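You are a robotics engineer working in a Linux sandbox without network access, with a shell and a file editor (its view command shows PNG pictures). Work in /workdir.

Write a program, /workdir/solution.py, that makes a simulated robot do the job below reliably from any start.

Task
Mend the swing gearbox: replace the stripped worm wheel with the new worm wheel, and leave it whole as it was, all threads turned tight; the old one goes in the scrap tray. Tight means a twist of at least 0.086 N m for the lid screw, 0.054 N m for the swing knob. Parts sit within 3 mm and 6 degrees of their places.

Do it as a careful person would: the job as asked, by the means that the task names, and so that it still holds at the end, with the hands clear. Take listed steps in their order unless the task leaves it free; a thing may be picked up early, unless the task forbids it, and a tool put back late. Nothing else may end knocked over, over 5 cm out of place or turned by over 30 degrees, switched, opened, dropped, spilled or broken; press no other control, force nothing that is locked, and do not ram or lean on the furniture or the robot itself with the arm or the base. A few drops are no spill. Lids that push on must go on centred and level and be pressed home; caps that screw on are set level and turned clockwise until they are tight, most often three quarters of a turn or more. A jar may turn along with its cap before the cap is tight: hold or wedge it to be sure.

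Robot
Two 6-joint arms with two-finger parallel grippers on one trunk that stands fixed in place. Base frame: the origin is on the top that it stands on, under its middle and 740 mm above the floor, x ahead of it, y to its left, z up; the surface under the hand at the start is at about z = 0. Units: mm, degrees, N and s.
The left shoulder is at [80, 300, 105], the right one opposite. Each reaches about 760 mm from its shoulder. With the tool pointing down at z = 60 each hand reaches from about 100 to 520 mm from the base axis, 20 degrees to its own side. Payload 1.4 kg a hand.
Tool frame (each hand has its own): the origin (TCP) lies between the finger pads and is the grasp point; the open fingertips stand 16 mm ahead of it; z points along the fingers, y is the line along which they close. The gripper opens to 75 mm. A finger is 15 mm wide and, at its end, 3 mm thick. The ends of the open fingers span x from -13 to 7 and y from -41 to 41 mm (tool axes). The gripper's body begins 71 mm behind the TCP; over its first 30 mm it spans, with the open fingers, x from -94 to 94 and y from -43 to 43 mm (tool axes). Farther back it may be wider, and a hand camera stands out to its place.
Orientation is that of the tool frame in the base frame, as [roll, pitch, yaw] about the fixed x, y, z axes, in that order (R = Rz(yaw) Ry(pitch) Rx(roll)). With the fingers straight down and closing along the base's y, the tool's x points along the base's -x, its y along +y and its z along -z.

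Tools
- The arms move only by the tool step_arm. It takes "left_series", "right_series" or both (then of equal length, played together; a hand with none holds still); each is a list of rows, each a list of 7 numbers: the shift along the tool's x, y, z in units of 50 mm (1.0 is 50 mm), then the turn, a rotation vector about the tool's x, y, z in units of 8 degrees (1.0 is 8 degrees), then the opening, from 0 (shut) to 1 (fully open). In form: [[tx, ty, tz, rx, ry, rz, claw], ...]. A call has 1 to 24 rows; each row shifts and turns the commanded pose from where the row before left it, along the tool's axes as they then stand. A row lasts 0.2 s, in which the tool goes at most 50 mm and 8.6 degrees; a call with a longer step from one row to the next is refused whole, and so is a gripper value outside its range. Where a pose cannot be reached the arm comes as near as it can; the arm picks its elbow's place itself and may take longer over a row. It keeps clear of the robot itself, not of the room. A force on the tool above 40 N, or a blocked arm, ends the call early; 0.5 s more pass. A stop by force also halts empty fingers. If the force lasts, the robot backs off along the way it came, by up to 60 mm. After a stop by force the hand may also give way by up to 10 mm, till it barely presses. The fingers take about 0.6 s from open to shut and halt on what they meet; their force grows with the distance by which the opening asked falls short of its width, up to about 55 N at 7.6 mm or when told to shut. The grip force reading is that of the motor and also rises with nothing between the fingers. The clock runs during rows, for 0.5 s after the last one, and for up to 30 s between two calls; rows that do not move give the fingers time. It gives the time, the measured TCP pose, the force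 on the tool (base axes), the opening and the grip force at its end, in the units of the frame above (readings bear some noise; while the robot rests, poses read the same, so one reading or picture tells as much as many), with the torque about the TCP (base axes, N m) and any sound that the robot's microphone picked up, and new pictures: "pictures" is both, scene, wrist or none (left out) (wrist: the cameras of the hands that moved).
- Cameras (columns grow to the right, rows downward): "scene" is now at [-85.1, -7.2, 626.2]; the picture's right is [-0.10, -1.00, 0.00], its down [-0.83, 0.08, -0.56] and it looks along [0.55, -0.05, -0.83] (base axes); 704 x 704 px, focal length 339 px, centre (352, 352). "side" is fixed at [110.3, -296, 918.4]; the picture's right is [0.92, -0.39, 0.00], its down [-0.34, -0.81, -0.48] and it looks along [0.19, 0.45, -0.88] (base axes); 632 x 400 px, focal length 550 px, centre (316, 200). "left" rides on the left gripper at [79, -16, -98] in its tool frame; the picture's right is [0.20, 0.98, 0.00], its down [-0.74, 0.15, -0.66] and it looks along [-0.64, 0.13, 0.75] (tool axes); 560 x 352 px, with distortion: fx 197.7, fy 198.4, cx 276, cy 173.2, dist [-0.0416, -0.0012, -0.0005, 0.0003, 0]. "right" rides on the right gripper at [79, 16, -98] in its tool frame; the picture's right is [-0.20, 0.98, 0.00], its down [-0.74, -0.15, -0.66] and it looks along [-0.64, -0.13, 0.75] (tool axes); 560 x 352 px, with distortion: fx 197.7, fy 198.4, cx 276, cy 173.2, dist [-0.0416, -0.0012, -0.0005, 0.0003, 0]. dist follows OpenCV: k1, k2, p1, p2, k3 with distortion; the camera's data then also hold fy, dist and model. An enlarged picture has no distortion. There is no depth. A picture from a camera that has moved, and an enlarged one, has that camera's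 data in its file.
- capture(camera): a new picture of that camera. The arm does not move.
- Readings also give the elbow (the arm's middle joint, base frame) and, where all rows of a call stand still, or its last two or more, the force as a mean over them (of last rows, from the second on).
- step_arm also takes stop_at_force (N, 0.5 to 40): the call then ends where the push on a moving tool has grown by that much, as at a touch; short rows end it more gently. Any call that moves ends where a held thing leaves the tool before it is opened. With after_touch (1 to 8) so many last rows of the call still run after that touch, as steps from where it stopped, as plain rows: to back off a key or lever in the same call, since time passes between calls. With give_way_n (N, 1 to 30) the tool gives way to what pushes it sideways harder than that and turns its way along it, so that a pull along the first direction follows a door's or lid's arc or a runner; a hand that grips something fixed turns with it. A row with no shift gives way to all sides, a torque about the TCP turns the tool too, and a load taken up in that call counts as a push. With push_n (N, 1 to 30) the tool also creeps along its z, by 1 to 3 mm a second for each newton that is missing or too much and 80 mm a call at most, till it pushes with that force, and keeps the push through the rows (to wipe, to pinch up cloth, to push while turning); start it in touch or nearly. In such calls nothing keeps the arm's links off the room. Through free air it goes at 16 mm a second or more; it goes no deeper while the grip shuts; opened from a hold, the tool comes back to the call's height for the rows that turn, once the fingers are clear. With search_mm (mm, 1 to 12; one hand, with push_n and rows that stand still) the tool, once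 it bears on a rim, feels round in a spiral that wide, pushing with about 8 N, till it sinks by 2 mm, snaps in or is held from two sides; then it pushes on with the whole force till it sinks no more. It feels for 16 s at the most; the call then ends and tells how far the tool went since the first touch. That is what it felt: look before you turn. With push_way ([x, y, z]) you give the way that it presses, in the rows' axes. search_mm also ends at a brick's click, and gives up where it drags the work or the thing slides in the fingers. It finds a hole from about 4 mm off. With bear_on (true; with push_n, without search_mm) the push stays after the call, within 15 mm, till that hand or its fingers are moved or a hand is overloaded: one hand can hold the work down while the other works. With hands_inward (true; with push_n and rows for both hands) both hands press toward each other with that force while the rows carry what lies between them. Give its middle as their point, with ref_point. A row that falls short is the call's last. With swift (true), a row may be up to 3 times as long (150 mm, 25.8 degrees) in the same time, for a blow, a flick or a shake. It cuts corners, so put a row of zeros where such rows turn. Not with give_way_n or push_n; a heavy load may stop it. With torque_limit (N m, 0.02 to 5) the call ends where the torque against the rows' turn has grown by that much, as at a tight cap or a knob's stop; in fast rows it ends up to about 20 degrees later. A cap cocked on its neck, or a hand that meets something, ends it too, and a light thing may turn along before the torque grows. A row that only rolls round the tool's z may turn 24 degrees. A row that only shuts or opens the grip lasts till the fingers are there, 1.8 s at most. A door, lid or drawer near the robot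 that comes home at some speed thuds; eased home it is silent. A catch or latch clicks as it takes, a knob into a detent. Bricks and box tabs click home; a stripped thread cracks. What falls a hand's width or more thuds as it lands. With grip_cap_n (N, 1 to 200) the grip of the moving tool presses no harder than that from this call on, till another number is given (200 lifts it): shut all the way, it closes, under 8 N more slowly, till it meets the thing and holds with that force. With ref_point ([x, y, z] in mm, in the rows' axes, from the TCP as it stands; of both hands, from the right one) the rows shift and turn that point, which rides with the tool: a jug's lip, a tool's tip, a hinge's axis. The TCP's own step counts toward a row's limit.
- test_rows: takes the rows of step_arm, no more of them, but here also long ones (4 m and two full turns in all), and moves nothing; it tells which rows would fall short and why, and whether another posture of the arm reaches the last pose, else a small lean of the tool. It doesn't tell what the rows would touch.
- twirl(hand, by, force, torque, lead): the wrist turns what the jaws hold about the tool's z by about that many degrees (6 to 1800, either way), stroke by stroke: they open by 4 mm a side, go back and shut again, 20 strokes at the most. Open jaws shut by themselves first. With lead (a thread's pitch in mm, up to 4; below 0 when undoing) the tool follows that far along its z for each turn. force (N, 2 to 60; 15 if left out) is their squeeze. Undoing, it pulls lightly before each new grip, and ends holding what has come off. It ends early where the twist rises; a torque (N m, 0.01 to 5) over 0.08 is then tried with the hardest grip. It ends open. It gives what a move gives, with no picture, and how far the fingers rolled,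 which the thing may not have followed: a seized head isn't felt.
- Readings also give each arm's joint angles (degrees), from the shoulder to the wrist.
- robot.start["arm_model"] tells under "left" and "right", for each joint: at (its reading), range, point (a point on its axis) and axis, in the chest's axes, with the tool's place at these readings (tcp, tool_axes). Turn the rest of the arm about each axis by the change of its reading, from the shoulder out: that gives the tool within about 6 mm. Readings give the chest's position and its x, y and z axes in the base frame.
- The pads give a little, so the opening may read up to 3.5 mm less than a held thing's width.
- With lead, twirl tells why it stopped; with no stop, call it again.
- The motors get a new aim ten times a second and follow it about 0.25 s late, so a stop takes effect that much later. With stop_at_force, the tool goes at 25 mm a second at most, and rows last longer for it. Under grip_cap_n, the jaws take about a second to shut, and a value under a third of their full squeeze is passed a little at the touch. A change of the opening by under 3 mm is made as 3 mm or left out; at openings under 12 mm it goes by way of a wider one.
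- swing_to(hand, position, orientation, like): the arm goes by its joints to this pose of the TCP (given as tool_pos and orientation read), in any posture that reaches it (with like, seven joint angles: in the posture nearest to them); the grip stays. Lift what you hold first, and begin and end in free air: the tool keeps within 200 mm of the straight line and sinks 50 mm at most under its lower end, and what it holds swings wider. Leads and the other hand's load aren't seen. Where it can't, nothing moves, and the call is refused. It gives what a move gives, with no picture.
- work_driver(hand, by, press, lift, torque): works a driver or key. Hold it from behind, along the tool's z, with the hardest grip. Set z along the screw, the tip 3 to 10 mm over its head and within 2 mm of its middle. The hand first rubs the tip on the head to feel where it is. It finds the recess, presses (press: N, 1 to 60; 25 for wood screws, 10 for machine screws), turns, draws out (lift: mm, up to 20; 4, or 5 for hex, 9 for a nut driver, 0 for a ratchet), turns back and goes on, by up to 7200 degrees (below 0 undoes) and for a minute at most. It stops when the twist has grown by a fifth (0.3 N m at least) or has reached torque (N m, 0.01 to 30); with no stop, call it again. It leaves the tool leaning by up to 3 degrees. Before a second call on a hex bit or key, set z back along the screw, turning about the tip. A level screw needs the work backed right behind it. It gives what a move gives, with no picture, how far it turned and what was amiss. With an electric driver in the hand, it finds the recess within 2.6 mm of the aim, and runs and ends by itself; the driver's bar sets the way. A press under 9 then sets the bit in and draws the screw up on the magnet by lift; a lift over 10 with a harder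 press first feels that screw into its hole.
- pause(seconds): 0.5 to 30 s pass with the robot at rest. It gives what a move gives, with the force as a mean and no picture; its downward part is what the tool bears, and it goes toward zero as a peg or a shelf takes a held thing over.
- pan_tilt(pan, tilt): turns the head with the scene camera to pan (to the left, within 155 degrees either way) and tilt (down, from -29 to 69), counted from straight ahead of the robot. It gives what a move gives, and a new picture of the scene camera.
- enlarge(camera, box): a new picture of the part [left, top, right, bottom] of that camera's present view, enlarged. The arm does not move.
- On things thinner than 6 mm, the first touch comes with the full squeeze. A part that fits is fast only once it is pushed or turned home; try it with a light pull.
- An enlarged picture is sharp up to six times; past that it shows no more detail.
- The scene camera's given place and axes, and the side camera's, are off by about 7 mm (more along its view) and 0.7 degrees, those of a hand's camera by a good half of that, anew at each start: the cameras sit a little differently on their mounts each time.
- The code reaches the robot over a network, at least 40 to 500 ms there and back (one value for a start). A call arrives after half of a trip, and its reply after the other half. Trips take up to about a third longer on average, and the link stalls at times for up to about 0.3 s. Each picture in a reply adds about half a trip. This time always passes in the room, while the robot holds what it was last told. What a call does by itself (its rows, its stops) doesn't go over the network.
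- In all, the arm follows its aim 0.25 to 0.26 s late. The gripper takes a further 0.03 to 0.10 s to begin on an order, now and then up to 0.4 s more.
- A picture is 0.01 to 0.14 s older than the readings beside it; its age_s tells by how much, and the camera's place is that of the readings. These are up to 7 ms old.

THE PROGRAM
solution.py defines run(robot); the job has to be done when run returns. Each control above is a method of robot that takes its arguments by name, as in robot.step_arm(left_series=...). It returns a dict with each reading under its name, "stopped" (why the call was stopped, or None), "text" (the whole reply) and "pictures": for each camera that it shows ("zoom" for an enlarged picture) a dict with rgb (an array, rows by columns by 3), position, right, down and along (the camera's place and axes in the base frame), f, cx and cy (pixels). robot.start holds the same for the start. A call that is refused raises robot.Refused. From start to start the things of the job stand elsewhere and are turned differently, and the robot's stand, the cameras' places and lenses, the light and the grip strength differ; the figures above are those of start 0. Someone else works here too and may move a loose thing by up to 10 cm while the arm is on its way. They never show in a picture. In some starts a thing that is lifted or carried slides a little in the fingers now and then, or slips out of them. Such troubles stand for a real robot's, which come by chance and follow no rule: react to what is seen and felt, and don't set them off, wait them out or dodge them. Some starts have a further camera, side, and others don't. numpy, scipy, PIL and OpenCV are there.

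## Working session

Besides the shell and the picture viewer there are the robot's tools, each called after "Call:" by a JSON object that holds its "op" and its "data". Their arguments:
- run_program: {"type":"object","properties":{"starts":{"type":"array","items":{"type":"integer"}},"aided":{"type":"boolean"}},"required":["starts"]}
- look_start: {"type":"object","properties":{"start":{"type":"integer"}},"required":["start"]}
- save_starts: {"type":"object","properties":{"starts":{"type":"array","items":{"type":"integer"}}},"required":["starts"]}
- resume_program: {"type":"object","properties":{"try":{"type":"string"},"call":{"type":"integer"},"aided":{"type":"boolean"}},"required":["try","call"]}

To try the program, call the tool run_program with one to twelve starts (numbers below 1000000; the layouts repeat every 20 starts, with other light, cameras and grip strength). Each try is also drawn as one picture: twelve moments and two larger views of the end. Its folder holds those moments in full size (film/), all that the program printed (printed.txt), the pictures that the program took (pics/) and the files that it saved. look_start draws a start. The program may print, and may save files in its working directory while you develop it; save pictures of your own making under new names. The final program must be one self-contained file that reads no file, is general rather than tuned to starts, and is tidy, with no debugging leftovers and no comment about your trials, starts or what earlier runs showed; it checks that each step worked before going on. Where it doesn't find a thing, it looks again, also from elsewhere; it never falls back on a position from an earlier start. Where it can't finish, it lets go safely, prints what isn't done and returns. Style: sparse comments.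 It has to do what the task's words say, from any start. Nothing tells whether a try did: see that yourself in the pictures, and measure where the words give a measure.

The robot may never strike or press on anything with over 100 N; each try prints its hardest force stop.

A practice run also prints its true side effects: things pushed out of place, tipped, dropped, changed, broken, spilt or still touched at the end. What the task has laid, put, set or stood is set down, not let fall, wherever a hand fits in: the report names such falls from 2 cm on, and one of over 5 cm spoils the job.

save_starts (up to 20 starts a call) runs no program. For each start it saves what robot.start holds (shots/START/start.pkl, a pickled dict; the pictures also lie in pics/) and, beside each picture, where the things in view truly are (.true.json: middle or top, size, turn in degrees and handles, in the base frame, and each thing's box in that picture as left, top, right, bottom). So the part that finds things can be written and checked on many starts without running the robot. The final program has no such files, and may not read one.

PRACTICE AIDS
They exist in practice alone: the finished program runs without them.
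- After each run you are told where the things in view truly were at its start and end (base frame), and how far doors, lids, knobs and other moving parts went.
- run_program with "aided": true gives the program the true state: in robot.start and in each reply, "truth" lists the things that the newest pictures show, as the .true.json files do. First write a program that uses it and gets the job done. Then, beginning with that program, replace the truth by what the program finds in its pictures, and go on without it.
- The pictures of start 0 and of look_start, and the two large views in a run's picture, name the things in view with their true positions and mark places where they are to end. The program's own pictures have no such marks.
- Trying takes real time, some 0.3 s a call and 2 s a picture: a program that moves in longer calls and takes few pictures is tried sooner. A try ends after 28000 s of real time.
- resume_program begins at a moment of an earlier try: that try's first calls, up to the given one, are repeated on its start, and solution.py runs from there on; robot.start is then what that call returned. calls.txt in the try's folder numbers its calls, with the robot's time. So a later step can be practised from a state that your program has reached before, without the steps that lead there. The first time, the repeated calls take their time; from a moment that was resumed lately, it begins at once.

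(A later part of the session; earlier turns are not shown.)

```bash
cd /workdir && ls -la && wc -l *.py && cat vis.py
```

```text
total 117388
drwxr-xr-x  8 agent agent     4096 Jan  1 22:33 .
drwxr-xr-x 22 root  root      4096 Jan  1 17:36 ..
drwxr-xr-x  2 agent agent     4096 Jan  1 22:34 __pycache__
-rw-r--r--  1 agent agent    14247 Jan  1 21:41 arm.py
-rw-r--r--  1 agent agent    10701 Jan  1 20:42 arm_v1.py
-rw-r--r--  1 agent agent     3161 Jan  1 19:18 bundle.py
-rw-r--r--  1 agent agent     3031 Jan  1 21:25 dev.py
-rw-r--r--  1 agent agent     1023 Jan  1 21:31 devlog.py
-rw-r--r--  1 agent agent     2137 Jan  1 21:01 ex.py
-rw-r--r--  1 agent agent 59978747 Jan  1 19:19 fits.pkl
-rw-r--r--  1 agent agent 59978747 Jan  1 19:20 fits2.pkl
-rw-r--r--  1 agent agent    14042 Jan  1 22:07 job.py
-rw-r--r--  1 agent agent     1670 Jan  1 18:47 kin.py
-rw-r--r--  1 agent agent      766 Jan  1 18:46 lay.py
-rw-r--r--  1 agent agent      966 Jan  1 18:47 lib0.py
-rw-r--r--  1 agent agent     1658 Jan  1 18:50 lib1.py
-rw-r--r--  1 agent agent     4982 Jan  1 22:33 models.py
-rw-r--r--  1 agent agent      755 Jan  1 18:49 mont.py
-rw-r--r--  1 agent agent      729 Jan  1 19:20 mounts.pkl
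drwxr-xr-x  2 agent agent     4096 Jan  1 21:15 old
drwxr-xr-x  2 agent agent     4096 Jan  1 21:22 pics
-rw-r--r--  1 agent agent     1036 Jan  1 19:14 plot.py
drwxr-xr-x 51 agent agent     4096 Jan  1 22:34 runs
drwxr-xr-x 22 agent agent     4096 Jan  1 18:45 shots
-rw-r--r--  1 agent agent     1361 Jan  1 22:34 solution.py
drwxr-xr-x  3 agent agent     4096 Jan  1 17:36 start0
-rw-r--r--  1 agent agent     3654 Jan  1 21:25 survey.py
-rw-r--r--  1 agent agent      647 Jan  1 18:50 t1.py
-rw-r--r--  1 agent agent     2348 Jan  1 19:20 t10.py
-rw-r--r--  1 agent agent     1557 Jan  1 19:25 t11.py
-rw-r--r--  1 agent agent     1741 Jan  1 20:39 t12.py
-rw-r--r--  1 agent agent      599 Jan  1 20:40 t13.py
-rw-r--r--  1 agent agent      377 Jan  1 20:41 t14.py
-rw-r--r--  1 agent agent     2180 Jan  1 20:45 t15.py
-rw-r--r--  1 agent agent      565 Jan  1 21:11 t16.py
-rw-r--r--  1 agent agent      805 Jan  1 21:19 t17.py
-rw-r--r--  1 agent agent      469 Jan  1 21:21 t18.py
-rw-r--r--  1 agent agent      771 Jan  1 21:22 t19.py
-rw-r--r--  1 agent agent      513 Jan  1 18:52 t2.py
-rw-r--r--  1 agent agent      834 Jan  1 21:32 t20.py
-rw-r--r--  1 agent agent      789 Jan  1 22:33 t21.py
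-rw-r--r--  1 agent agent      502 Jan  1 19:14 t3.py
-rw-r--r--  1 agent agent     1317 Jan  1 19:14 t4.py
-rw-r--r--  1 agent agent      905 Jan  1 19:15 t5.py
-rw-r--r--  1 agent agent      226 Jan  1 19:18 t6.py
-rw-r--r--  1 agent agent      896 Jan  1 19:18 t7.py
-rw-r--r--  1 agent agent     2641 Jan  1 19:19 t8.py
-rw-r--r--  1 agent agent     1613 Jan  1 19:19 t9.py
-rw-r--r--  1 agent agent    13006 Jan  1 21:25 vis.py
   331 arm.py
   251 arm_v1.py
    48 bundle.py
    56 dev.py
    22 devlog.py
    37 ex.py
   307 job.py
    34 kin.py
    13 lay.py
    16 lib0.py
    37 lib1.py
   144 models.py
    14 mont.py
    17 plot.py
    22 solution.py
    85 survey.py
    13 t1.py
    38 t10.py
    30 t11.py
    31 t12.py
    10 t13.py
    11 t14.py
    38 t15.py
    11 t16.py
    11 t17.py
     9 t18.py
    16 t19.py
     8 t2.py
    17 t20.py
    16 t21.py
     9 t3.py
    20 t4.py
    20 t5.py
     4 t6.py
    14 t7.py
    53 t8.py
    33 t9.py
   299 vis.py
  2145 total
import cv2
import numpy as np
from scipy.optimize import lsq_linear
from scipy.spatial import ConvexHull
from scipy.spatial.transform import Rotation


def vec(*a):
    return np.array(a, float)


def unit(v):
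    return v / np.maximum(np.linalg.norm(v, axis=-1, keepdims=True), 1e-9)


def rot(v):
    return Rotation.from_rotvec(v).as_matrix()


def rotvec(R):
    return Rotation.from_matrix(R).as_rotvec()


def frame(p=(0, 0, 0), R=None):
    T = np.eye(4)
    T[:3, 3] = p
    if R is not None:
        T[:3, :3] = R
    return T


def inv(T):
    return frame(-T[:3, :3].T @ T[:3, 3], T[:3, :3].T)


def apply(T, X):
    return np.asarray(X, float) @ T[:3, :3].T + T[:3, 3]


def twist(x):
    return frame(x[:3], rot(x[3:]))


class View:
    """A picture with its lens model and colour gradients."""

    def __init__(self, pic):
        self.rgb = np.asarray(pic["rgb"])
        self.h, self.w = self.rgb.shape[:2]
        self.f = vec(pic["f"], pic.get("fy", pic["f"]))
        self.c = vec(pic["cx"], pic["cy"])
        self.k = pic.get("dist")
        R = np.column_stack([pic["right"], pic["down"], pic["along"]])
        self.told = frame(pic["position"], Rotation.from_matrix(R).as_matrix())
        self.pose, self.covers = self.told, []
        self.image = self.rgb.astype(np.float32)
        self.level = cv2.GaussianBlur(self.image, (0, 0), 2.5) + 12
        self.slopes = {}

    def gradient(self, blur):
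        if blur not in self.slopes:
            g = cv2.GaussianBlur(self.image, (0, 0), blur)
            self.slopes[blur] = [cv2.Sobel(g, cv2.CV_32F, *d) * (blur + 0.5) / 3.2 for d in ((1, 0), (0, 1))]
        return self.slopes[blur]

    def pixels(self, C):
        """Pixels of points given in the camera's frame."""
        a = C[..., :2] / np.maximum(C[..., 2:], 1.0)
        if self.k is not None:
            k1, k2, p1, p2 = self.k[:4]
            x, y = a[..., 0], a[..., 1]
            r = np.minimum(x * x + y * y, 4.0)
            s = 1 + k1 * r + k2 * r * r
            a = np.stack([x * s + 2 * p1 * x * y + p2 * (r + 2 * x * x),
                          y * s + p1 * (r + 2 * y * y) + 2 * p2 * x * y], -1)
        return a * self.f + self.c

    def project(self, X):
        return self.pixels(apply(inv(self.pose), X))

    def on_plane(self, u, z):
        a = (np.asarray(u, float) - self.c) / self.f
        b = a.copy()
        for _ in range(6):
            ray = np.concatenate([b, np.ones_like(b[..., :1])], -1)
            b = b + a - (self.pixels(ray * 100) - self.c) / self.f
        d = np.concatenate([b, np.ones_like(b[..., :1])], -1) @ self.pose[:3, :3].T
        o = self.pose[:3, 3]
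        return o + d * ((z - o[2]) / d[..., 2:])

    def inside(self, u, margin=3):
        return ((u > margin) & (u < vec(self.w, self.h) - margin)).all(-1)

    def sample(self, image, u):
        m = (np.asarray(u) - 0.5).astype(np.float32)
        out = cv2.remap(image, m.reshape(-1, m.shape[-2], 2), None, cv2.INTER_LINEAR, borderMode=cv2.BORDER_CONSTANT)
        return out.reshape(m.shape[:-1] + (-1,))


def zoom_box(view, X):
    """The part of a picture that holds the points X, in the picture's own proportions."""
    u, full = view.project(X), vec(view.w, view.h)
    half = full / 2 * np.clip(((u.max(0) - u.min(0)) / full).max(), 1 / 6, 1)
    middle = np.clip((u.max(0) + u.min(0)) / 2, half, full - half)
    return [float(v) for v in (*(middle - half), *(middle + half))]


def cube(p, half):
    return np.asarray(p) + np.array([(a, b, c) for a in (-1, 1) for b in (-1, 1) for c in (-1, 1)]) * half


class Shape:
    """Sample points on a thing's edges, and the convex solids that may hide them."""

    def __init__(self, step=2.0):
        self.step = step
        self.rows = np.zeros((0, 16))
        self.tubes = []
        self.solids = []

    def add(self, X, T, inner, tint, weight, facing):
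        X = np.atleast_2d(X)
        n = len(X)
        tint = np.zeros(3) if tint is None else unit(vec(*tint))
        cols = [X, unit(np.broadcast_to(T, X.shape)), np.broadcast_to(inner, X.shape), np.tile(tint, (n, 1)),
                np.full((n, 1), weight), np.broadcast_to(facing, X.shape)]
        self.rows = np.vstack([self.rows, np.hstack(cols)])

    def line(self, a, b, inner=(0, 0, 0), tint=None, weight=1.0, step=None, facing=(0, 0, 0)):
        a, b = vec(*a), vec(*b)
        length = np.linalg.norm(b - a)
        n = max(2, int(length / (step or self.step)))
        t = np.linspace(min(1.2 / length, 0.25), max(1 - 1.2 / length, 0.75), n)[:, None]
        self.add(a + t * (b - a), b - a, vec(*inner), tint, weight, facing)

    def rectangle(self, x, y, z, side=0, **how):
        """side: 1 keeps the edges whose wall faces the camera, -1 those whose wall is turned away."""
        c = [(x[0], y[0], z), (x[1], y[0], z), (x[1], y[1], z), (x[0], y[1], z)]
        for i in range(4):
            out = vec(*((0, -1, 0), (1, 0, 0), (0, 1, 0), (-1, 0, 0))[i])
            self.line(c[i], c[(i + 1) % 4], (np.mean(x), np.mean(y), z), facing=side * out, **how)

    def circle(self, centre, r, tint=None, weight=1.0, side=0):
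        a = np.linspace(0, 2 * np.pi, max(16, int(8 * r / self.step)), endpoint=False)
        d = np.column_stack([np.cos(a), np.sin(a), 0 * a])
        self.add(vec(*centre) + r * d, np.cross([0, 0, 1], d), vec(*centre), tint, weight, side * d)

    def tube(self, xy, r, z, tint=None, weight=1.0, solid=True):
        self.tubes.append((vec(*xy), r, z, tint, weight))
        if solid:
            a = np.linspace(0, 2 * np.pi, 16, endpoint=False)
            self.solid([(xy[0] + (r - 0.2) * np.cos(t), xy[1] + (r - 0.2) * np.sin(t), h)
                        for t in a for h in (z[0] + 0.2, z[1] - 0.2)])

    def solid(self, corners):
        self.solids.append(np.unique(ConvexHull(np.array(corners, float)).equations.round(5), axis=0))

    def block(self, x, y, z, e=0.3):
        self.solid([(a, b, c) for a in (x[0] + e, x[1] - e) for b in (y[0] + e, y[1] - e) for c in (z[0] + e, z[1] - e)])

    def edges(self, eye):
        """The samples together with the round parts' outlines as seen from eye."""
        extra = Shape(self.step / 2)
        for xy, r, z, tint, weight in self.tubes:
            d = eye[:2] - xy
            far = np.linalg.norm(d)
            if far > 1.5 * r and weight > 0:
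                for s in (1, -1):
                    p = xy + r * (r * d + s * np.sqrt(far ** 2 - r ** 2) * vec(-d[1], d[0])) / far ** 2
                    extra.line((*p, z[0]), (*p, z[1]), (*xy, np.mean(z)), tint, weight)
        return np.vstack([self.rows, extra.rows])

    def among(self, things):
        """This shape, hidden in part by other shapes that stand at given poses."""
        s = Shape(self.step)
        s.rows, s.tubes = self.rows, self.tubes
        s.solids = self.solids + [planes @ inv(T) for shape, T in things for planes in shape.solids]
        return s

    def distance(self, X):
        """Roughly how far each point lies outside the solids."""
        return np.min([(X @ planes[:, :3].T + planes[:, 3]).max(-1) for planes in self.solids], 0)

    def hides(self, eye, X):
        hidden = np.zeros(len(X), bool)
        for planes in self.solids:
            a = planes[:, :3] @ eye + planes[:, 3]
            d = (X - eye) @ planes[:, :3].T
            t = -a / np.where(np.abs(d) < 1e-9, 1e-9, d)
            enter = np.where(d < 0, t, 0).max(1)
            leave = np.where(d >= 0, t, 1).min(1)
            hidden |= np.maximum(enter, 0) < np.minimum(leave, 1)
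        return hidden


def visible_edges(view, shape, T):
    """Edge samples of a shape at T that the view shows, their pixels and their outward normals."""
    A = inv(view.pose) @ T
    eye = inv(A)[:3, 3]
    rows = shape.edges(eye)
    C = apply(A, rows[:, :3])
    rows = rows[(C[:, 2] > 30) & view.inside(view.pixels(C)) & (((eye - rows[:, :3]) * rows[:, 13:]).sum(1) >= 0)]
    rows = rows[~shape.among([(s, inv(T) @ S) for s, S in view.covers]).hides(eye, rows[:, :3])]
    u = view.pixels(apply(A, rows[:, :3]))
    t = unit(view.pixels(apply(A, rows[:, :3] + 0.2 * rows[:, 3:6])) - u)
    n = np.column_stack([-t[:, 1], t[:, 0]])
    n *= np.where(((u - view.pixels(apply(A, rows[:, 6:9]))) * n).sum(1) < 0, -1, 1)[:, None]
    return rows, u, n


def edge_response(view, u, n, tint, blur, local=False):
    """Strength of the expected edge at pixels u (samples x places x 2)."""
    level = np.maximum(view.sample(view.level, u), 12)
    if not local:
        level = level.mean(1, keepdims=True)
    gx, gy = (view.sample(g, u) / level for g in view.gradient(blur))
    nx, ny = n[:, 0, None, None], n[:, 1, None, None]
    across, along = gx * nx + gy * ny, gy * nx - gx * ny
    signed = np.abs(tint).sum(1)[:, None] > 0
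    a = np.where(signed, -(across * tint[:, None]).sum(2), np.linalg.norm(across, axis=2))
    b = np.where(signed, np.abs((along * tint[:, None]).sum(2)), np.linalg.norm(along, axis=2))
    return a, b


def fit(view, shape, start, spread, reach=6.0, rounds=3, floor=0.035):
    """Refine a shape's pose against the edges in a view.

    spread gives the prior's deviations in the shape's own axes (mm, degrees).
    Returns the pose, the share of samples that lie on an edge, and the pose's covariance."""
    sd = np.r_[spread[:3], np.radians(spread[3:])]
    x, h = np.zeros(6), vec(0.01, 0.01, 0.01, 1e-4, 1e-4, 1e-4)
    for k in range(rounds):
        r = max(2.5, reach / 2 ** k)
        steps = np.arange(-r, r + 0.01, 0.5)
        rows, u, n = visible_edges(view, shape, start @ twist(x))
        if len(rows) < 12:
            return start, 0.0, np.diag(sd ** 2)
        a, b = edge_response(view, u[:, None] + steps[:, None] * n[:, None], n, rows[:, 9:12], 1.0 if r < 8 else 1.5)
        mid, lo, hi = a[:, 1:-1], a[:, :-2], a[:, 2:]
        power = np.where((mid >= lo) & (mid > hi) & (mid > floor) & (mid > 1.5 * b[:, 1:-1]), mid, 0)
        place = steps[1:-1] + 0.25 * (lo - hi) / np.minimum(lo - 2 * mid + hi, -1e-6)
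        best = np.argsort(-power, 1)[:, :3]
        strength = np.minimum(np.take_along_axis(power, best, 1) / (5 * floor), 1)
        place, weight = np.clip(np.take_along_axis(place, best, 1), -r, r), rows[:, 12]
        moved = [((view.project(apply(start @ twist(x + h * e), rows[:, :3])) - u) * n).sum(1) for e in np.eye(6)]
        J, dx = np.column_stack(moved) / h, np.zeros(6)
        for s in np.geomspace(r / 2, max(0.6, r / 5), 8):
            miss = place - (J @ dx)[:, None]
            p = strength * np.exp(-0.5 * (miss / s) ** 2)
            w = weight[:, None] * p / (p.sum(1, keepdims=True) + 0.3) / (4 * s * s)
            H = J.T @ (J * w.sum(1)[:, None]) + np.diag(1 / sd ** 2)
            dx += np.linalg.solve(H, J.T @ (w * miss).sum(1) - (x + dx) / sd ** 2)
        x += dx
    near = (np.abs(place - (J @ dx)[:, None]) < 1.0) & (strength > 0)
    return start @ twist(x), float(weight @ near.any(1) / weight.sum()), np.linalg.inv(H)


def edge_scores(view, shape, T, moves, blur):
    """How well a shape's edges show after each of many small moves (4 x 4, applied after T)."""
    rows, _, n = visible_edges(view, shape, T)
    if len(rows) < 12:
        return np.zeros(len(moves))
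    pick = np.linspace(0, len(rows) - 1, min(len(rows), 200)).astype(int)
    rows, n, X = rows[pick], n[pick], apply(T, rows[pick, :3])
    u = view.project(np.einsum("kij,nj->nki", moves[:, :3, :3], X) + moves[:, :3, 3])
    a, b = edge_response(view, u, n, rows[:, 9:12], blur, True)
    return rows[:, 12] @ np.clip(a - b, 0, 0.2) / rows[:, 12].sum()


def grid(reach, step):
    g = np.arange(-reach, reach + 0.01, step)
    return np.stack(np.meshgrid(g, g), -1).reshape(-1, 2)


def sweep(view, shape, T, reach, rolls=(0,), blur=2.0):
    """Coarse search for a shape over small turns of the camera, up to reach pixels."""
    shifts = grid(reach, blur)
    turns = np.tile(np.eye(4), (len(shifts), 1, 1))
    turns[:, :3, :3] = rot(np.column_stack([-shifts[:, 1], shifts[:, 0], 0 * shifts[:, 0]]) / view.f[0])
    turns = view.pose @ turns @ inv(view.pose)
    found = []
    for roll in rolls:
        S = frame(T[:3, 3], rot(np.radians(roll) * unit(T[:3, 3] - view.pose[:3, 3])) @ T[:3, :3])
        score = edge_scores(view, shape, S, turns, blur) * (1 - 0.15 * (shifts ** 2).sum(1) / reach ** 2)
        found.append((score.max(), turns[score.argmax()] @ S))
    return max(found, key=lambda f: f[0])[1]


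def slide(view, shape, poses, reach, step):
    """Coarse search for a shape over level shifts of the given poses, up to reach mm."""
    shifts = grid(reach, step)
    moves = np.tile(np.eye(4), (len(shifts), 1, 1))
    moves[:, :2, 3] = shifts
    found = []
    for T in poses:
        blur = round(float(np.clip(0.7 * step * view.f[0] / np.linalg.norm(T[:3, 3] - view.pose[:3, 3]), 1, 4)))
        score = edge_scores(view, shape, T, moves, blur)
        found.append((score.max(), moves[score.argmax()] @ T))
    return [T for _, T in sorted(found, key=lambda f: -f[0])]
```

```bash
cd /workdir && cat models.py && cat arm.py
```

```text
from vis import *

BRIGHT, DARK, WOOD, CREAM = (1, 1, 1), (-1, -1, -1), (1, 0, -1), (0.2, 0.5, 1)
SLATE, RED = (-1, -0.5, 0.3), (0.5, -1, 0)
UP = vec(0, 0, 1)
BOARD_TOP, WHEEL_SEAT, LID_SEAT, SCREW_SEAT, KNOB_SEAT, SPINDLE_TOP = 12.0, 27.0, 32.6, 53.0, 56.0, 67.5
SPINDLE, POST, HOLDER = vec(-3, 24), vec(0, -38), vec(-25, -130)


def landmarks():
    s = Shape(2.5)
    s.rectangle((-75, 165), (-250, 250), 11.3, tint=WOOD, step=8, side=-1)
    s.rectangle((-75, 165), (-250, 250), 3.7, tint=WOOD, step=8, side=1, weight=0.3)
    s.rectangle((-66, -47.9), (-55.1, 55.1), 12.1, tint=CREAM)
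    s.block((-38.5, 38.5), (-62.5, 62.5), (12, 23))
    s.block((-28, 28), (-52, 52), (12, 36))
    return s


def bench():
    s = landmarks()
    x, y = (-38.55, 38.55), (-62.55, 62.55)
    s.rectangle(x, y, 23, side=-1, tint=DARK, weight=0.2)
    s.rectangle(x, y, 23, side=1, tint=BRIGHT, weight=0.3)
    s.rectangle(x, y, 12, side=1, tint=DARK, weight=0.3)
    x, y = HOLDER[0] + vec(-11, 11), HOLDER[1] + vec(-11, 11)
    s.rectangle(x, y, 25.7, side=-1, tint=DARK, weight=0.2)
    s.rectangle(x, y, 25.7, side=1, tint=BRIGHT, weight=0.3)
    s.circle((*HOLDER, 25.7), 2.85, tint=DARK)
    s.block(x, y, (12, 25.7))
    return s


def housing():
    """The open housing, in the board's frame."""
    s = Shape(2.0)
    s.rectangle((-27.95, 27.95), (-51.95, 51.95), 32.75)
    s.rectangle((-22.6, 22.6), (-46.6, 46.6), 37.6, weight=0.5)
    s.rectangle((-25.2, 25.2), (-49.1, 49.1), 37.6, side=1, weight=0.3)
    s.block((-28, 28), (-52, 52), (12, 32.5))
    s.step = 1.0
    s.circle((*POST, 50.3), 5.6)
    s.tube(POST, 5.6, (33, 50.3), weight=0.5)
    s.tube(SPINDLE, 2.75, (33, SPINDLE_TOP), weight=0)
    return s


def spindle():
    s = Shape(0.4)
    s.circle((*SPINDLE, 55.7), 3.5)
    s.circle((*SPINDLE, SPINDLE_TOP), 1.7, weight=0.5)
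    s.tube(SPINDLE, 2.73, (57.5, SPINDLE_TOP - 1))
    return s


def lid():
    """The lid with the screw riding in it; its x runs from the screw to the spindle's hole."""
    s = Shape(2.0)
    x, y = (-52, 52), (-28.05, 28.05)
    s.rectangle(x, y, 20.15, side=-1, tint=SLATE)
    s.rectangle(x, y, 20.15, side=1, tint=BRIGHT, weight=0.5)
    s.rectangle(x, y, 0, side=1, tint=DARK, weight=0.5)
    s.block(x, y, (0, 20.15))
    s.circle((SPINDLE[1], -SPINDLE[0], 20.15), 5.2, weight=0.5)
    s.tube((POST[1], 0), 8.5, (20.2, 39), weight=0)
    return s


def screw():
    """The thumb screw's head."""
    s = Shape(0.6)
    s.circle((0, 0, 15.5), 8.15)
    s.circle((0, 0, 0.3), 8.15, side=1, weight=0.5)
    s.tube((0, 0), 8.4, (0.5, 15), weight=0.5)
    return s


def knob():
    s = Shape(0.6)
    s.circle((0, 0, 26), 10.73, tint=SLATE)
    s.tube((0, 0), 11.2, (12.4, 25.5), weight=0.3)
    s.circle((0, 0, 12.4), 11.25, side=1, weight=0.2)
    s.circle((0, 0, 0), 7.3, side=1, tint=DARK)
    s.tube((0, 0), 7.3, (0, 12.4), tint=DARK)
    return s


def wheel():
    s = Shape(0.6)
    s.circle((0, 0, 20.8), 3.92, tint=DARK, weight=2)
    s.circle((0, 0, 20.8), 8.5, side=1, weight=0.3)
    s.circle((0, 0, 20.3), 9.0, side=-1)
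    s.circle((0, 0, 7.8), 9.0, side=1)
    s.tube((0, 0), 9.0, (7.8, 20.3))
    s.tube((0, 0), 14.5, (0, 7.7), weight=0)
    return s


def tray():
    s = Shape(3.0)
    for k in (1, -1):
        s.line((-42, 37.5 * k, 20.5), (42, 37.5 * k, 20.5), tint=RED)
        s.line((50 * k, -30, 20.5), (50 * k, 30, 20.5), tint=RED)
    s.block((-49, 49), (-36.5, 36.5), (0, 20))
    return s


def finger_outline(width):
    s = Shape(1.6)
    for side in (1, -1):
        def at(x, y, z):
            return x, side * (width / 2 + y), z
        front, back, heel = at(4.9, -0.2, 14.45), at(-7.8, -0.25, 13.55), at(-41.5, 1.35, -25)
        tip, knee, root = at(5.0, 2.7, 15.4), at(5.3, 7.6, -12.45), at(5.7, 16.7, -35)
        tint = (-1, -0.8, -0.4)
        s.line(back, heel, at(0, 8, -10), tint, weight=0.5)
        s.line(front, back, at(0, 8, 0), tint, step=2.5)
        s.line(front, tip, at(0, 2, -10), tint, weight=3)
        s.line(tip, knee, at(0, -5, 0), tint)
        s.line(knee, root, at(0, -5, -20), tint)
    return s


def finger_sections(width, side):
    """Corners of a finger at its tip, its knee and its root."""
    sections = [(16.5, 6.5, -9, 4), (-12.5, 7, -33, 9), (-66, 9, -85, 30)]
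    return np.array([[(x, side * (width / 2 + y), z) for x in (front, back) for y in (-1.2, thick)]
                     for z, front, back, thick in sections])


def gripper(width):
    s = Shape()
    for side in (1, -1):
        tip, knee, root = finger_sections(width, side)
        s.solid([*tip, *knee])
        s.solid([*knee, *root])
    s.block((-95, 5), (-62, 62), (-110, -66))
    return s


def finger_points(width):
    rings = [ring for side in (1, -1) for tip, knee, root in [finger_sections(width, side)]
             for ring in (*np.linspace(tip, knee, 4), *np.linspace(knee, root, 5))]
    return np.vstack([np.linspace(ring[:2], ring[2:], 4).reshape(-1, 3) for ring in rings])
from models import *
from devlog import log, pr, keep

JOINTS = [0, 1, 3, 4, 5, 6]
OPEN = 75.0
FLIP = np.diag([-1.0, 1, -1])


def wrap(deg):
    return (deg + 180) % 360 - 180


def spin(deg):
    return rot(np.radians(deg) * UP)


def down(p, yaw, pitch=0.0):
    """Tool pose at p with the fingers down, pitched about their closing line."""
    return frame(p, spin(yaw) @ FLIP @ rot(vec(0, np.radians(pitch), 0)))


def raised(T, dz):
    return frame(dz * UP) @ T


def gap(A, B):
    """Shift and turn that lead from pose B to pose A."""
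    return np.r_[A[:3, 3] - B[:3, 3], rotvec(A[:3, :3] @ B[:3, :3].T)]


def between(A, B, t):
    d = gap(B, A) * t
    return frame(A[:3, 3] + d[:3], rot(d[3:]) @ A[:3, :3])


class Chain:
    """Kinematics of one arm, as its motors read it."""

    def __init__(self, start, side):
        m, chest = start["arm_model"][side], vec(*start["chest position"])
        self.at = np.radians(m["at"])[JOINTS]
        self.limits = np.radians(np.array(m["range"])[JOINTS] + [2.0, -2.0])
        self.limits[2, 0] += np.radians(10)
        self.points = np.array(m["point"])[JOINTS] + chest
        self.axes = unit(np.array(m["axis"])[JOINTS])
        self.tool = frame(chest + m["tcp"], Rotation.from_matrix(np.transpose(m["tool_axes"])).as_matrix())

    def pose(self, q, jacobian=False):
        T, axes, points = np.eye(4), [], []
        for R, a, p in zip(rot(self.axes * (q - self.at)[:, None]), self.axes, self.points):
            axes.append(T[:3, :3] @ a)
            points.append(apply(T, p))
            T = T @ frame(p - R @ p, R)
        T = T @ self.tool
        if jacobian:
            return T, np.vstack([np.cross(axes, T[:3, 3] - np.array(points)).T, np.transpose(axes)])
        return T

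    def solve(self, goal, q, bounded=True):
        """Joint angles for a pose; at a joint's end the place is kept and the tool leans."""
        q = np.array(q, float)
        lo, hi = self.limits.T if bounded else (-9.0, 9.0)
        q = np.clip(q, lo, hi)
        w = vec(1, 1, 1, 20, 20, 20)
        for _ in range(40):
            T, J = self.pose(q, True)
            A, e = np.vstack([J * w[:, None], 1.5 * np.eye(6)]), np.r_[gap(goal, T) * w, np.zeros(6)]
            d = np.linalg.solve(A.T @ A, A.T @ e)
            if ((q + d < lo) | (q + d > hi)).any():
                d = lsq_linear(A, e, (lo - q, hi - q), method="bvls").x
            q = q + d * min(1, 0.25 / max(np.abs(d).max(), 1e-9))
            if np.abs(d).max() < 2e-5:
                break
        return q


class Hand:
    """One arm, steered in the board's frame by what its camera sees.

    A Kalman filter holds how the true pose departs from the readings: joint offsets,
    joint play, and a shift and tilt of the arm's foot."""

    PLAY = np.radians([0.2, 0.15, 0.15, 0.15, 0.15, 0.2])
    BACKLASH = np.radians([0.17, 0.03, 0.02, 0.09, 0.06, 0.04])
    SLACK = np.radians([0.35, 0.9, 0.7, 0.44, 0.58, 0.65]) + BACKLASH
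    SAG = np.radians([0, -0.12, -0.08, -0.08, 0, 0])

    def __init__(self, robot, side, board):
        self.robot, self.side, self.board = robot, side, board
        self.chain = Chain(robot.start, side)
        self.foot = frame(self.chain.points[0])
        self.error = np.zeros(17)
        self.cov = np.diag(np.r_[np.radians([1, 1.2, 1.2, 2.5, 2.5, 2.5]), self.PLAY, 10, 10, 4, np.radians([0.4, 0.8])] ** 2)
        self.lag = self.SAG + self.SLACK * [-1, 1, 1, -1, -1, -1]
        self.way, self.motors, self.command = np.zeros(6), None, None
        self.load, self.off_centre = [], 0.0
        self.note(robot.start)
        self.command = self.read
        self.opening = OPEN
        self.fixed_at = self.q
        self.lens = View(robot.start["pictures"][side])
        self.mount = self.told_mount = inv(self.read) @ self.lens.told
        self.ready = False

    def note(self, reply):
        s = self.side
        self.reply, self.settled = reply, False
        self.read = frame(reply[s + "_tool_pos"], Rotation.from_euler("xyz", reply[s + "_orientation"], degrees=True).as_matrix())
        motors = self.chain.solve(self.read, np.radians(reply[s + "_joint angles"])[JOINTS], False)
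        if self.command is not None:
            pull = (self.chain.solve(self.command, motors, False) - motors - self.SAG) / self.SLACK
            self.way = np.where(np.abs(motors - self.motors) > 0.002, np.clip(4 * pull, -1, 1), self.way)
        self.motors, self.q = motors, motors - self.BACKLASH * self.way
        self.width = reply[s + "_width"]
        return reply

    def stand(self, error):
        return inv(self.board) @ self.foot @ twist(np.r_[error[12:], 0]) @ inv(self.foot)

    def predict(self, q, error=None):
        e = self.error if error is None else error
        return self.stand(e) @ self.chain.pose(q + e[:6] + e[6:12])

    @property
    def pose(self):
        return self.predict(self.q)

    def joints_for(self, goal, seed=None):
        """Motor angles that truly bring the tool to goal."""
        offset = self.error[:6] + self.error[6:12]
        seed = self.q if seed is None else seed
        ideal = self.chain.solve(inv(self.stand(self.error)) @ goal, seed + offset, False) - offset
        lo, hi = self.chain.limits.T
        if ((ideal > lo) & (ideal < hi)).all():
            return ideal
        q = np.clip(ideal, lo, hi)
        for _ in range(3):
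            now, d = self.chain.pose(q), gap(self.board @ goal, self.board @ self.predict(q))
            q = self.chain.solve(frame(now[:3, 3] + d[:3], rot(d[3:]) @ now[:3, :3]), q)
        return q

    def learn(self, seen, spread):
        """Take in a measured tool pose with its covariance."""
        kept = np.ones(17)
        kept[6:12] = np.exp(-np.abs(self.q - self.fixed_at).max() / 0.1 - 0.2)
        self.fixed_at = self.q
        self.error *= kept
        self.cov *= np.outer(kept, kept)
        self.cov[6:12, 6:12] += np.diag(self.PLAY ** 2 * (1 - kept[6] ** 2))
        self.cov[12:14, 12:14] += 0.03 * np.eye(2)
        prior = self.error.copy()
        h = np.r_[np.full(12, 1e-4), 0.01, 0.01, 0.01, 1e-4, 1e-4]
        for _ in range(2):
            now = self.pose
            H = np.column_stack([gap(self.predict(self.q, self.error + h * e), now) / (h @ e) for e in np.eye(17)])
            K = self.cov @ H.T @ np.linalg.inv(H @ self.cov @ H.T + spread)
            self.error = prior + K @ (gap(seen, now) + H @ (self.error - prior))
        self.cov = self.cov - K @ H @ self.cov

    def rows_through(self, poses, opening):
        rows = []
        for T in poses:
            d = inv(self.command) @ T
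            n = int(max(1, np.ceil(np.linalg.norm(d[:3, 3]) / 48), np.ceil(np.degrees(np.linalg.norm(rotvec(d[:3, :3]))) / 8.3)))
            start = self.command
            for i in range(1, n + 1):
                step = between(start, T, i / n)
                d = inv(self.command) @ step
                rows.append([float(v) for v in (*d[:3, 3] / 50, *np.degrees(rotvec(d[:3, :3])) / 8, opening / OPEN)])
                self.command = step
        return rows

    def send(self, poses, opening=None, **options):
        """Play commanded poses, a row each. Returns why the arm stopped, if it did."""
        self.opening = self.opening if opening is None else float(np.clip(opening, 0, OPEN))
        return self.play(self.rows_through(poses, self.opening), **options)

    def play(self, rows, **options):
        for i in range(0, len(rows), 24):
            reply = self.note(self.robot.step_arm(**{self.side + "_series": rows[i:i + 24]}, **options))
            if reply["stopped"]:
                self.command = self.read
                return reply["stopped"]
        return None

    def settle(self):
        """The joints creep on for a moment after a move."""
        if not self.settled:
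            self.note(self.robot.pause(seconds=0.8))
            self.settled = True

    def anchor(self):
        """Steps are relative and their small errors add up; this sets the commanded pose anew."""
        T = self.aim(self.q + self.SAG)
        try:
            reply = self.robot.swing_to(hand=self.side, position=T[:3, 3].tolist(), like=self.reply[self.side + "_joint angles"],
                                        orientation=Rotation.from_matrix(T[:3, :3]).as_euler("xyz", degrees=True).tolist())
        except self.robot.Refused:
            log('anchor refused')
            return
        self.command = T
        self.note(reply)

    def aim(self, q):
        return self.chain.pose(np.clip(q, *self.chain.limits.T))

    @property
    def base(self):
        return (inv(self.board) @ self.foot)[:3, 3]

    def bearing(self, p):
        """Yaw at which the wrist's roll is in the middle of its range."""
        d = p - self.base
        return np.degrees(np.arctan2(d[1], d[0]))

    def split(self, T):
        """Place, yaw and lean of a tool pose."""
        R, mid = T[:3, :3] @ FLIP, self.bearing(T[:3, 3])
        yaw = mid + wrap(np.degrees(np.arctan2(R[1, 0] - R[0, 1], R[0, 0] + R[1, 1])) - mid)
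        return np.r_[T[:3, 3], yaw, np.degrees(rotvec(R @ spin(-yaw)))[:2]]

    def trace(self, poses):
        path = [self.q]
        for T in poses:
            path.append(self.joints_for(T, path[-1]))
        return path[1:]

    def line(self, A, B, step):
        a, b = self.split(A), self.split(B)
        n = int(max(1, np.ceil(np.linalg.norm((b - a)[:3]) / step), np.ceil(np.linalg.norm((b - a)[3:]) / 7.9)))
        return [frame(c[:3], rot(np.radians([*c[4:], 0])) @ spin(c[3]) @ FLIP) for c in np.linspace(a, b, n + 1)[1:]]

    def follow(self, poses, opening=None, **options):
        """Pass through true poses, with each joint's aim ahead of it by its friction."""
        path = np.array([self.q] + self.trace(poses))
        way = np.clip(np.diff(path, axis=0) / np.radians(0.1), -1, 1)
        return self.send([self.aim(q) for q in path[1:] + self.SAG + self.SLACK * way], opening, **options)

    def go(self, *goals, step=25.0, **options):
        stops = [self.pose, *goals]
        return self.follow([T for A, B in zip(stops, goals) for T in self.line(A, B, step)], **options)

    def stroke(self, goal, rise=15.0, opening=None):
        """Come down on goal so that friction holds each joint back by the same amount every time."""
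        top = raised(goal, rise)
        q = self.joints_for(top)
        back = self.joints_for(raised(top, 6), q) + np.radians([1.2, -2.6, 0, 0, 1.8, 2.0])
        if self.pose[2, 3] < top[2, 3] - 3:
            self.go(top, step=8, opening=opening)
        path = [back, back, (back + q) / 2, q] + self.trace(self.line(top, goal, 5.0))
        stop = self.send([self.aim(q + self.lag) for q in path + path[-1:]], opening)
        if not stop:
            self.settle()
            self.lag += 0.7 * (self.chain.solve(self.command, self.q, False) - self.q - self.lag)
        return stop

    def sink(self, goal, step=3.0, **options):
        """Carry a stroke on downward."""
        path = self.trace(self.line(self.pose, goal, step))
        return self.send([self.aim(q + self.lag) for q in path], **options)

    def shut(self, force):
        """Grip, with the joints' aims set where the arm stands."""
        rows = self.rows_through([self.aim(self.q + self.SAG)], self.opening)
        self.opening = 0.0
        return self.play(rows + self.rows_through([self.command], 0.0), grip_cap_n=force)

    def release(self, opening):
        self.load = []
        self.send([self.command], opening)
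        self.anchor()

    def picture(self, box=None):
        self.settle()
        if box is None:
            view = View(self.robot.capture(camera=self.side)["pictures"][self.side])
        else:
            view = View(self.robot.enlarge(camera=self.side, box=box)["pictures"]["zoom"])
        return self.place(view)

    def close_up(self, X):
        self.settle()
        self.lens.pose = self.pose @ self.mount
        return self.picture(zoom_box(self.lens, X))

    def place(self, view):
        """Put a picture where the hand's camera now is thought to be."""
        tool = self.pose
        view.pose = tool @ self.mount @ inv(self.read @ self.told_mount) @ view.told
        view.covers = [(gripper(self.width), tool)] + [(shape, tool @ T) for shape, T in self.load]
        return view

    def fix(self, view, things, wide=False):
        """Measure the true pose against the board; False if the board wasn't recognised."""
        scene, here = bench().among(things), np.eye(4)
        share = 0.0
        if not wide:
            found, share, cov = fit(view, scene, here, (2, 2, 2, 0.6, 0.6, 0.6), reach=5)
        if share < 0.72:
            marks = landmarks().among(things)
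            S = sweep(view, marks, here, 30 if wide else 12, (-6, -3, 0, 3, 6) if wide else (0,))
            S = fit(view, marks, S, (12, 12, 12, 4, 4, 4), reach=16, rounds=4)[0]
            other = fit(view, scene, S, (3, 3, 3, 1, 1, 1), reach=4)
            if other[1] > share + 0.03:
                found, share, cov = other
        self.share = share  # dev
        if share < 0.58:
            return False
        tool = inv(found) @ self.pose
        A = np.eye(6)
        A[:3, 3:] = np.cross(np.eye(3), tool[:3, 3]).T
        self.learn(tool, A @ cov @ A.T + np.diag(vec(0.05, 0.05, 0.05, 3e-4, 3e-4, 3e-4) ** 2))
        self.place(view)
        return True

    def calibrate(self):
        """Find where the camera sits by the outline of the fingers."""
        seen = []
        for opening in (50, OPEN):
            self.send([self.command] * 4, opening)
            view = self.picture([176, 105, 376, 231])
            view.pose, view.covers = inv(self.read) @ view.told, []
            seen.append((view, finger_outline(self.width)))
        T = frame(apply(sweep(*seen[-1], np.eye(4), 42, blur=3.0), 10 * UP) - 10 * UP)
        T = fit(*seen[-1], T, (4, 3, 4, 0.2, 0.2, 0.2), reach=16, rounds=4)[0]
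        fits = [fit(*pair, T, (2, 2, 2, 0.1, 0.1, 0.1), reach=4) for pair in seen]
        log('calib', [(f[0][:3, 3], round(f[1], 2)) for f in fits])
        if min(f[1] for f in fits) < 0.6:
            return False
        self.mount = inv(between(fits[0][0], fits[1][0], 0.5)) @ self.told_mount
        return True
```

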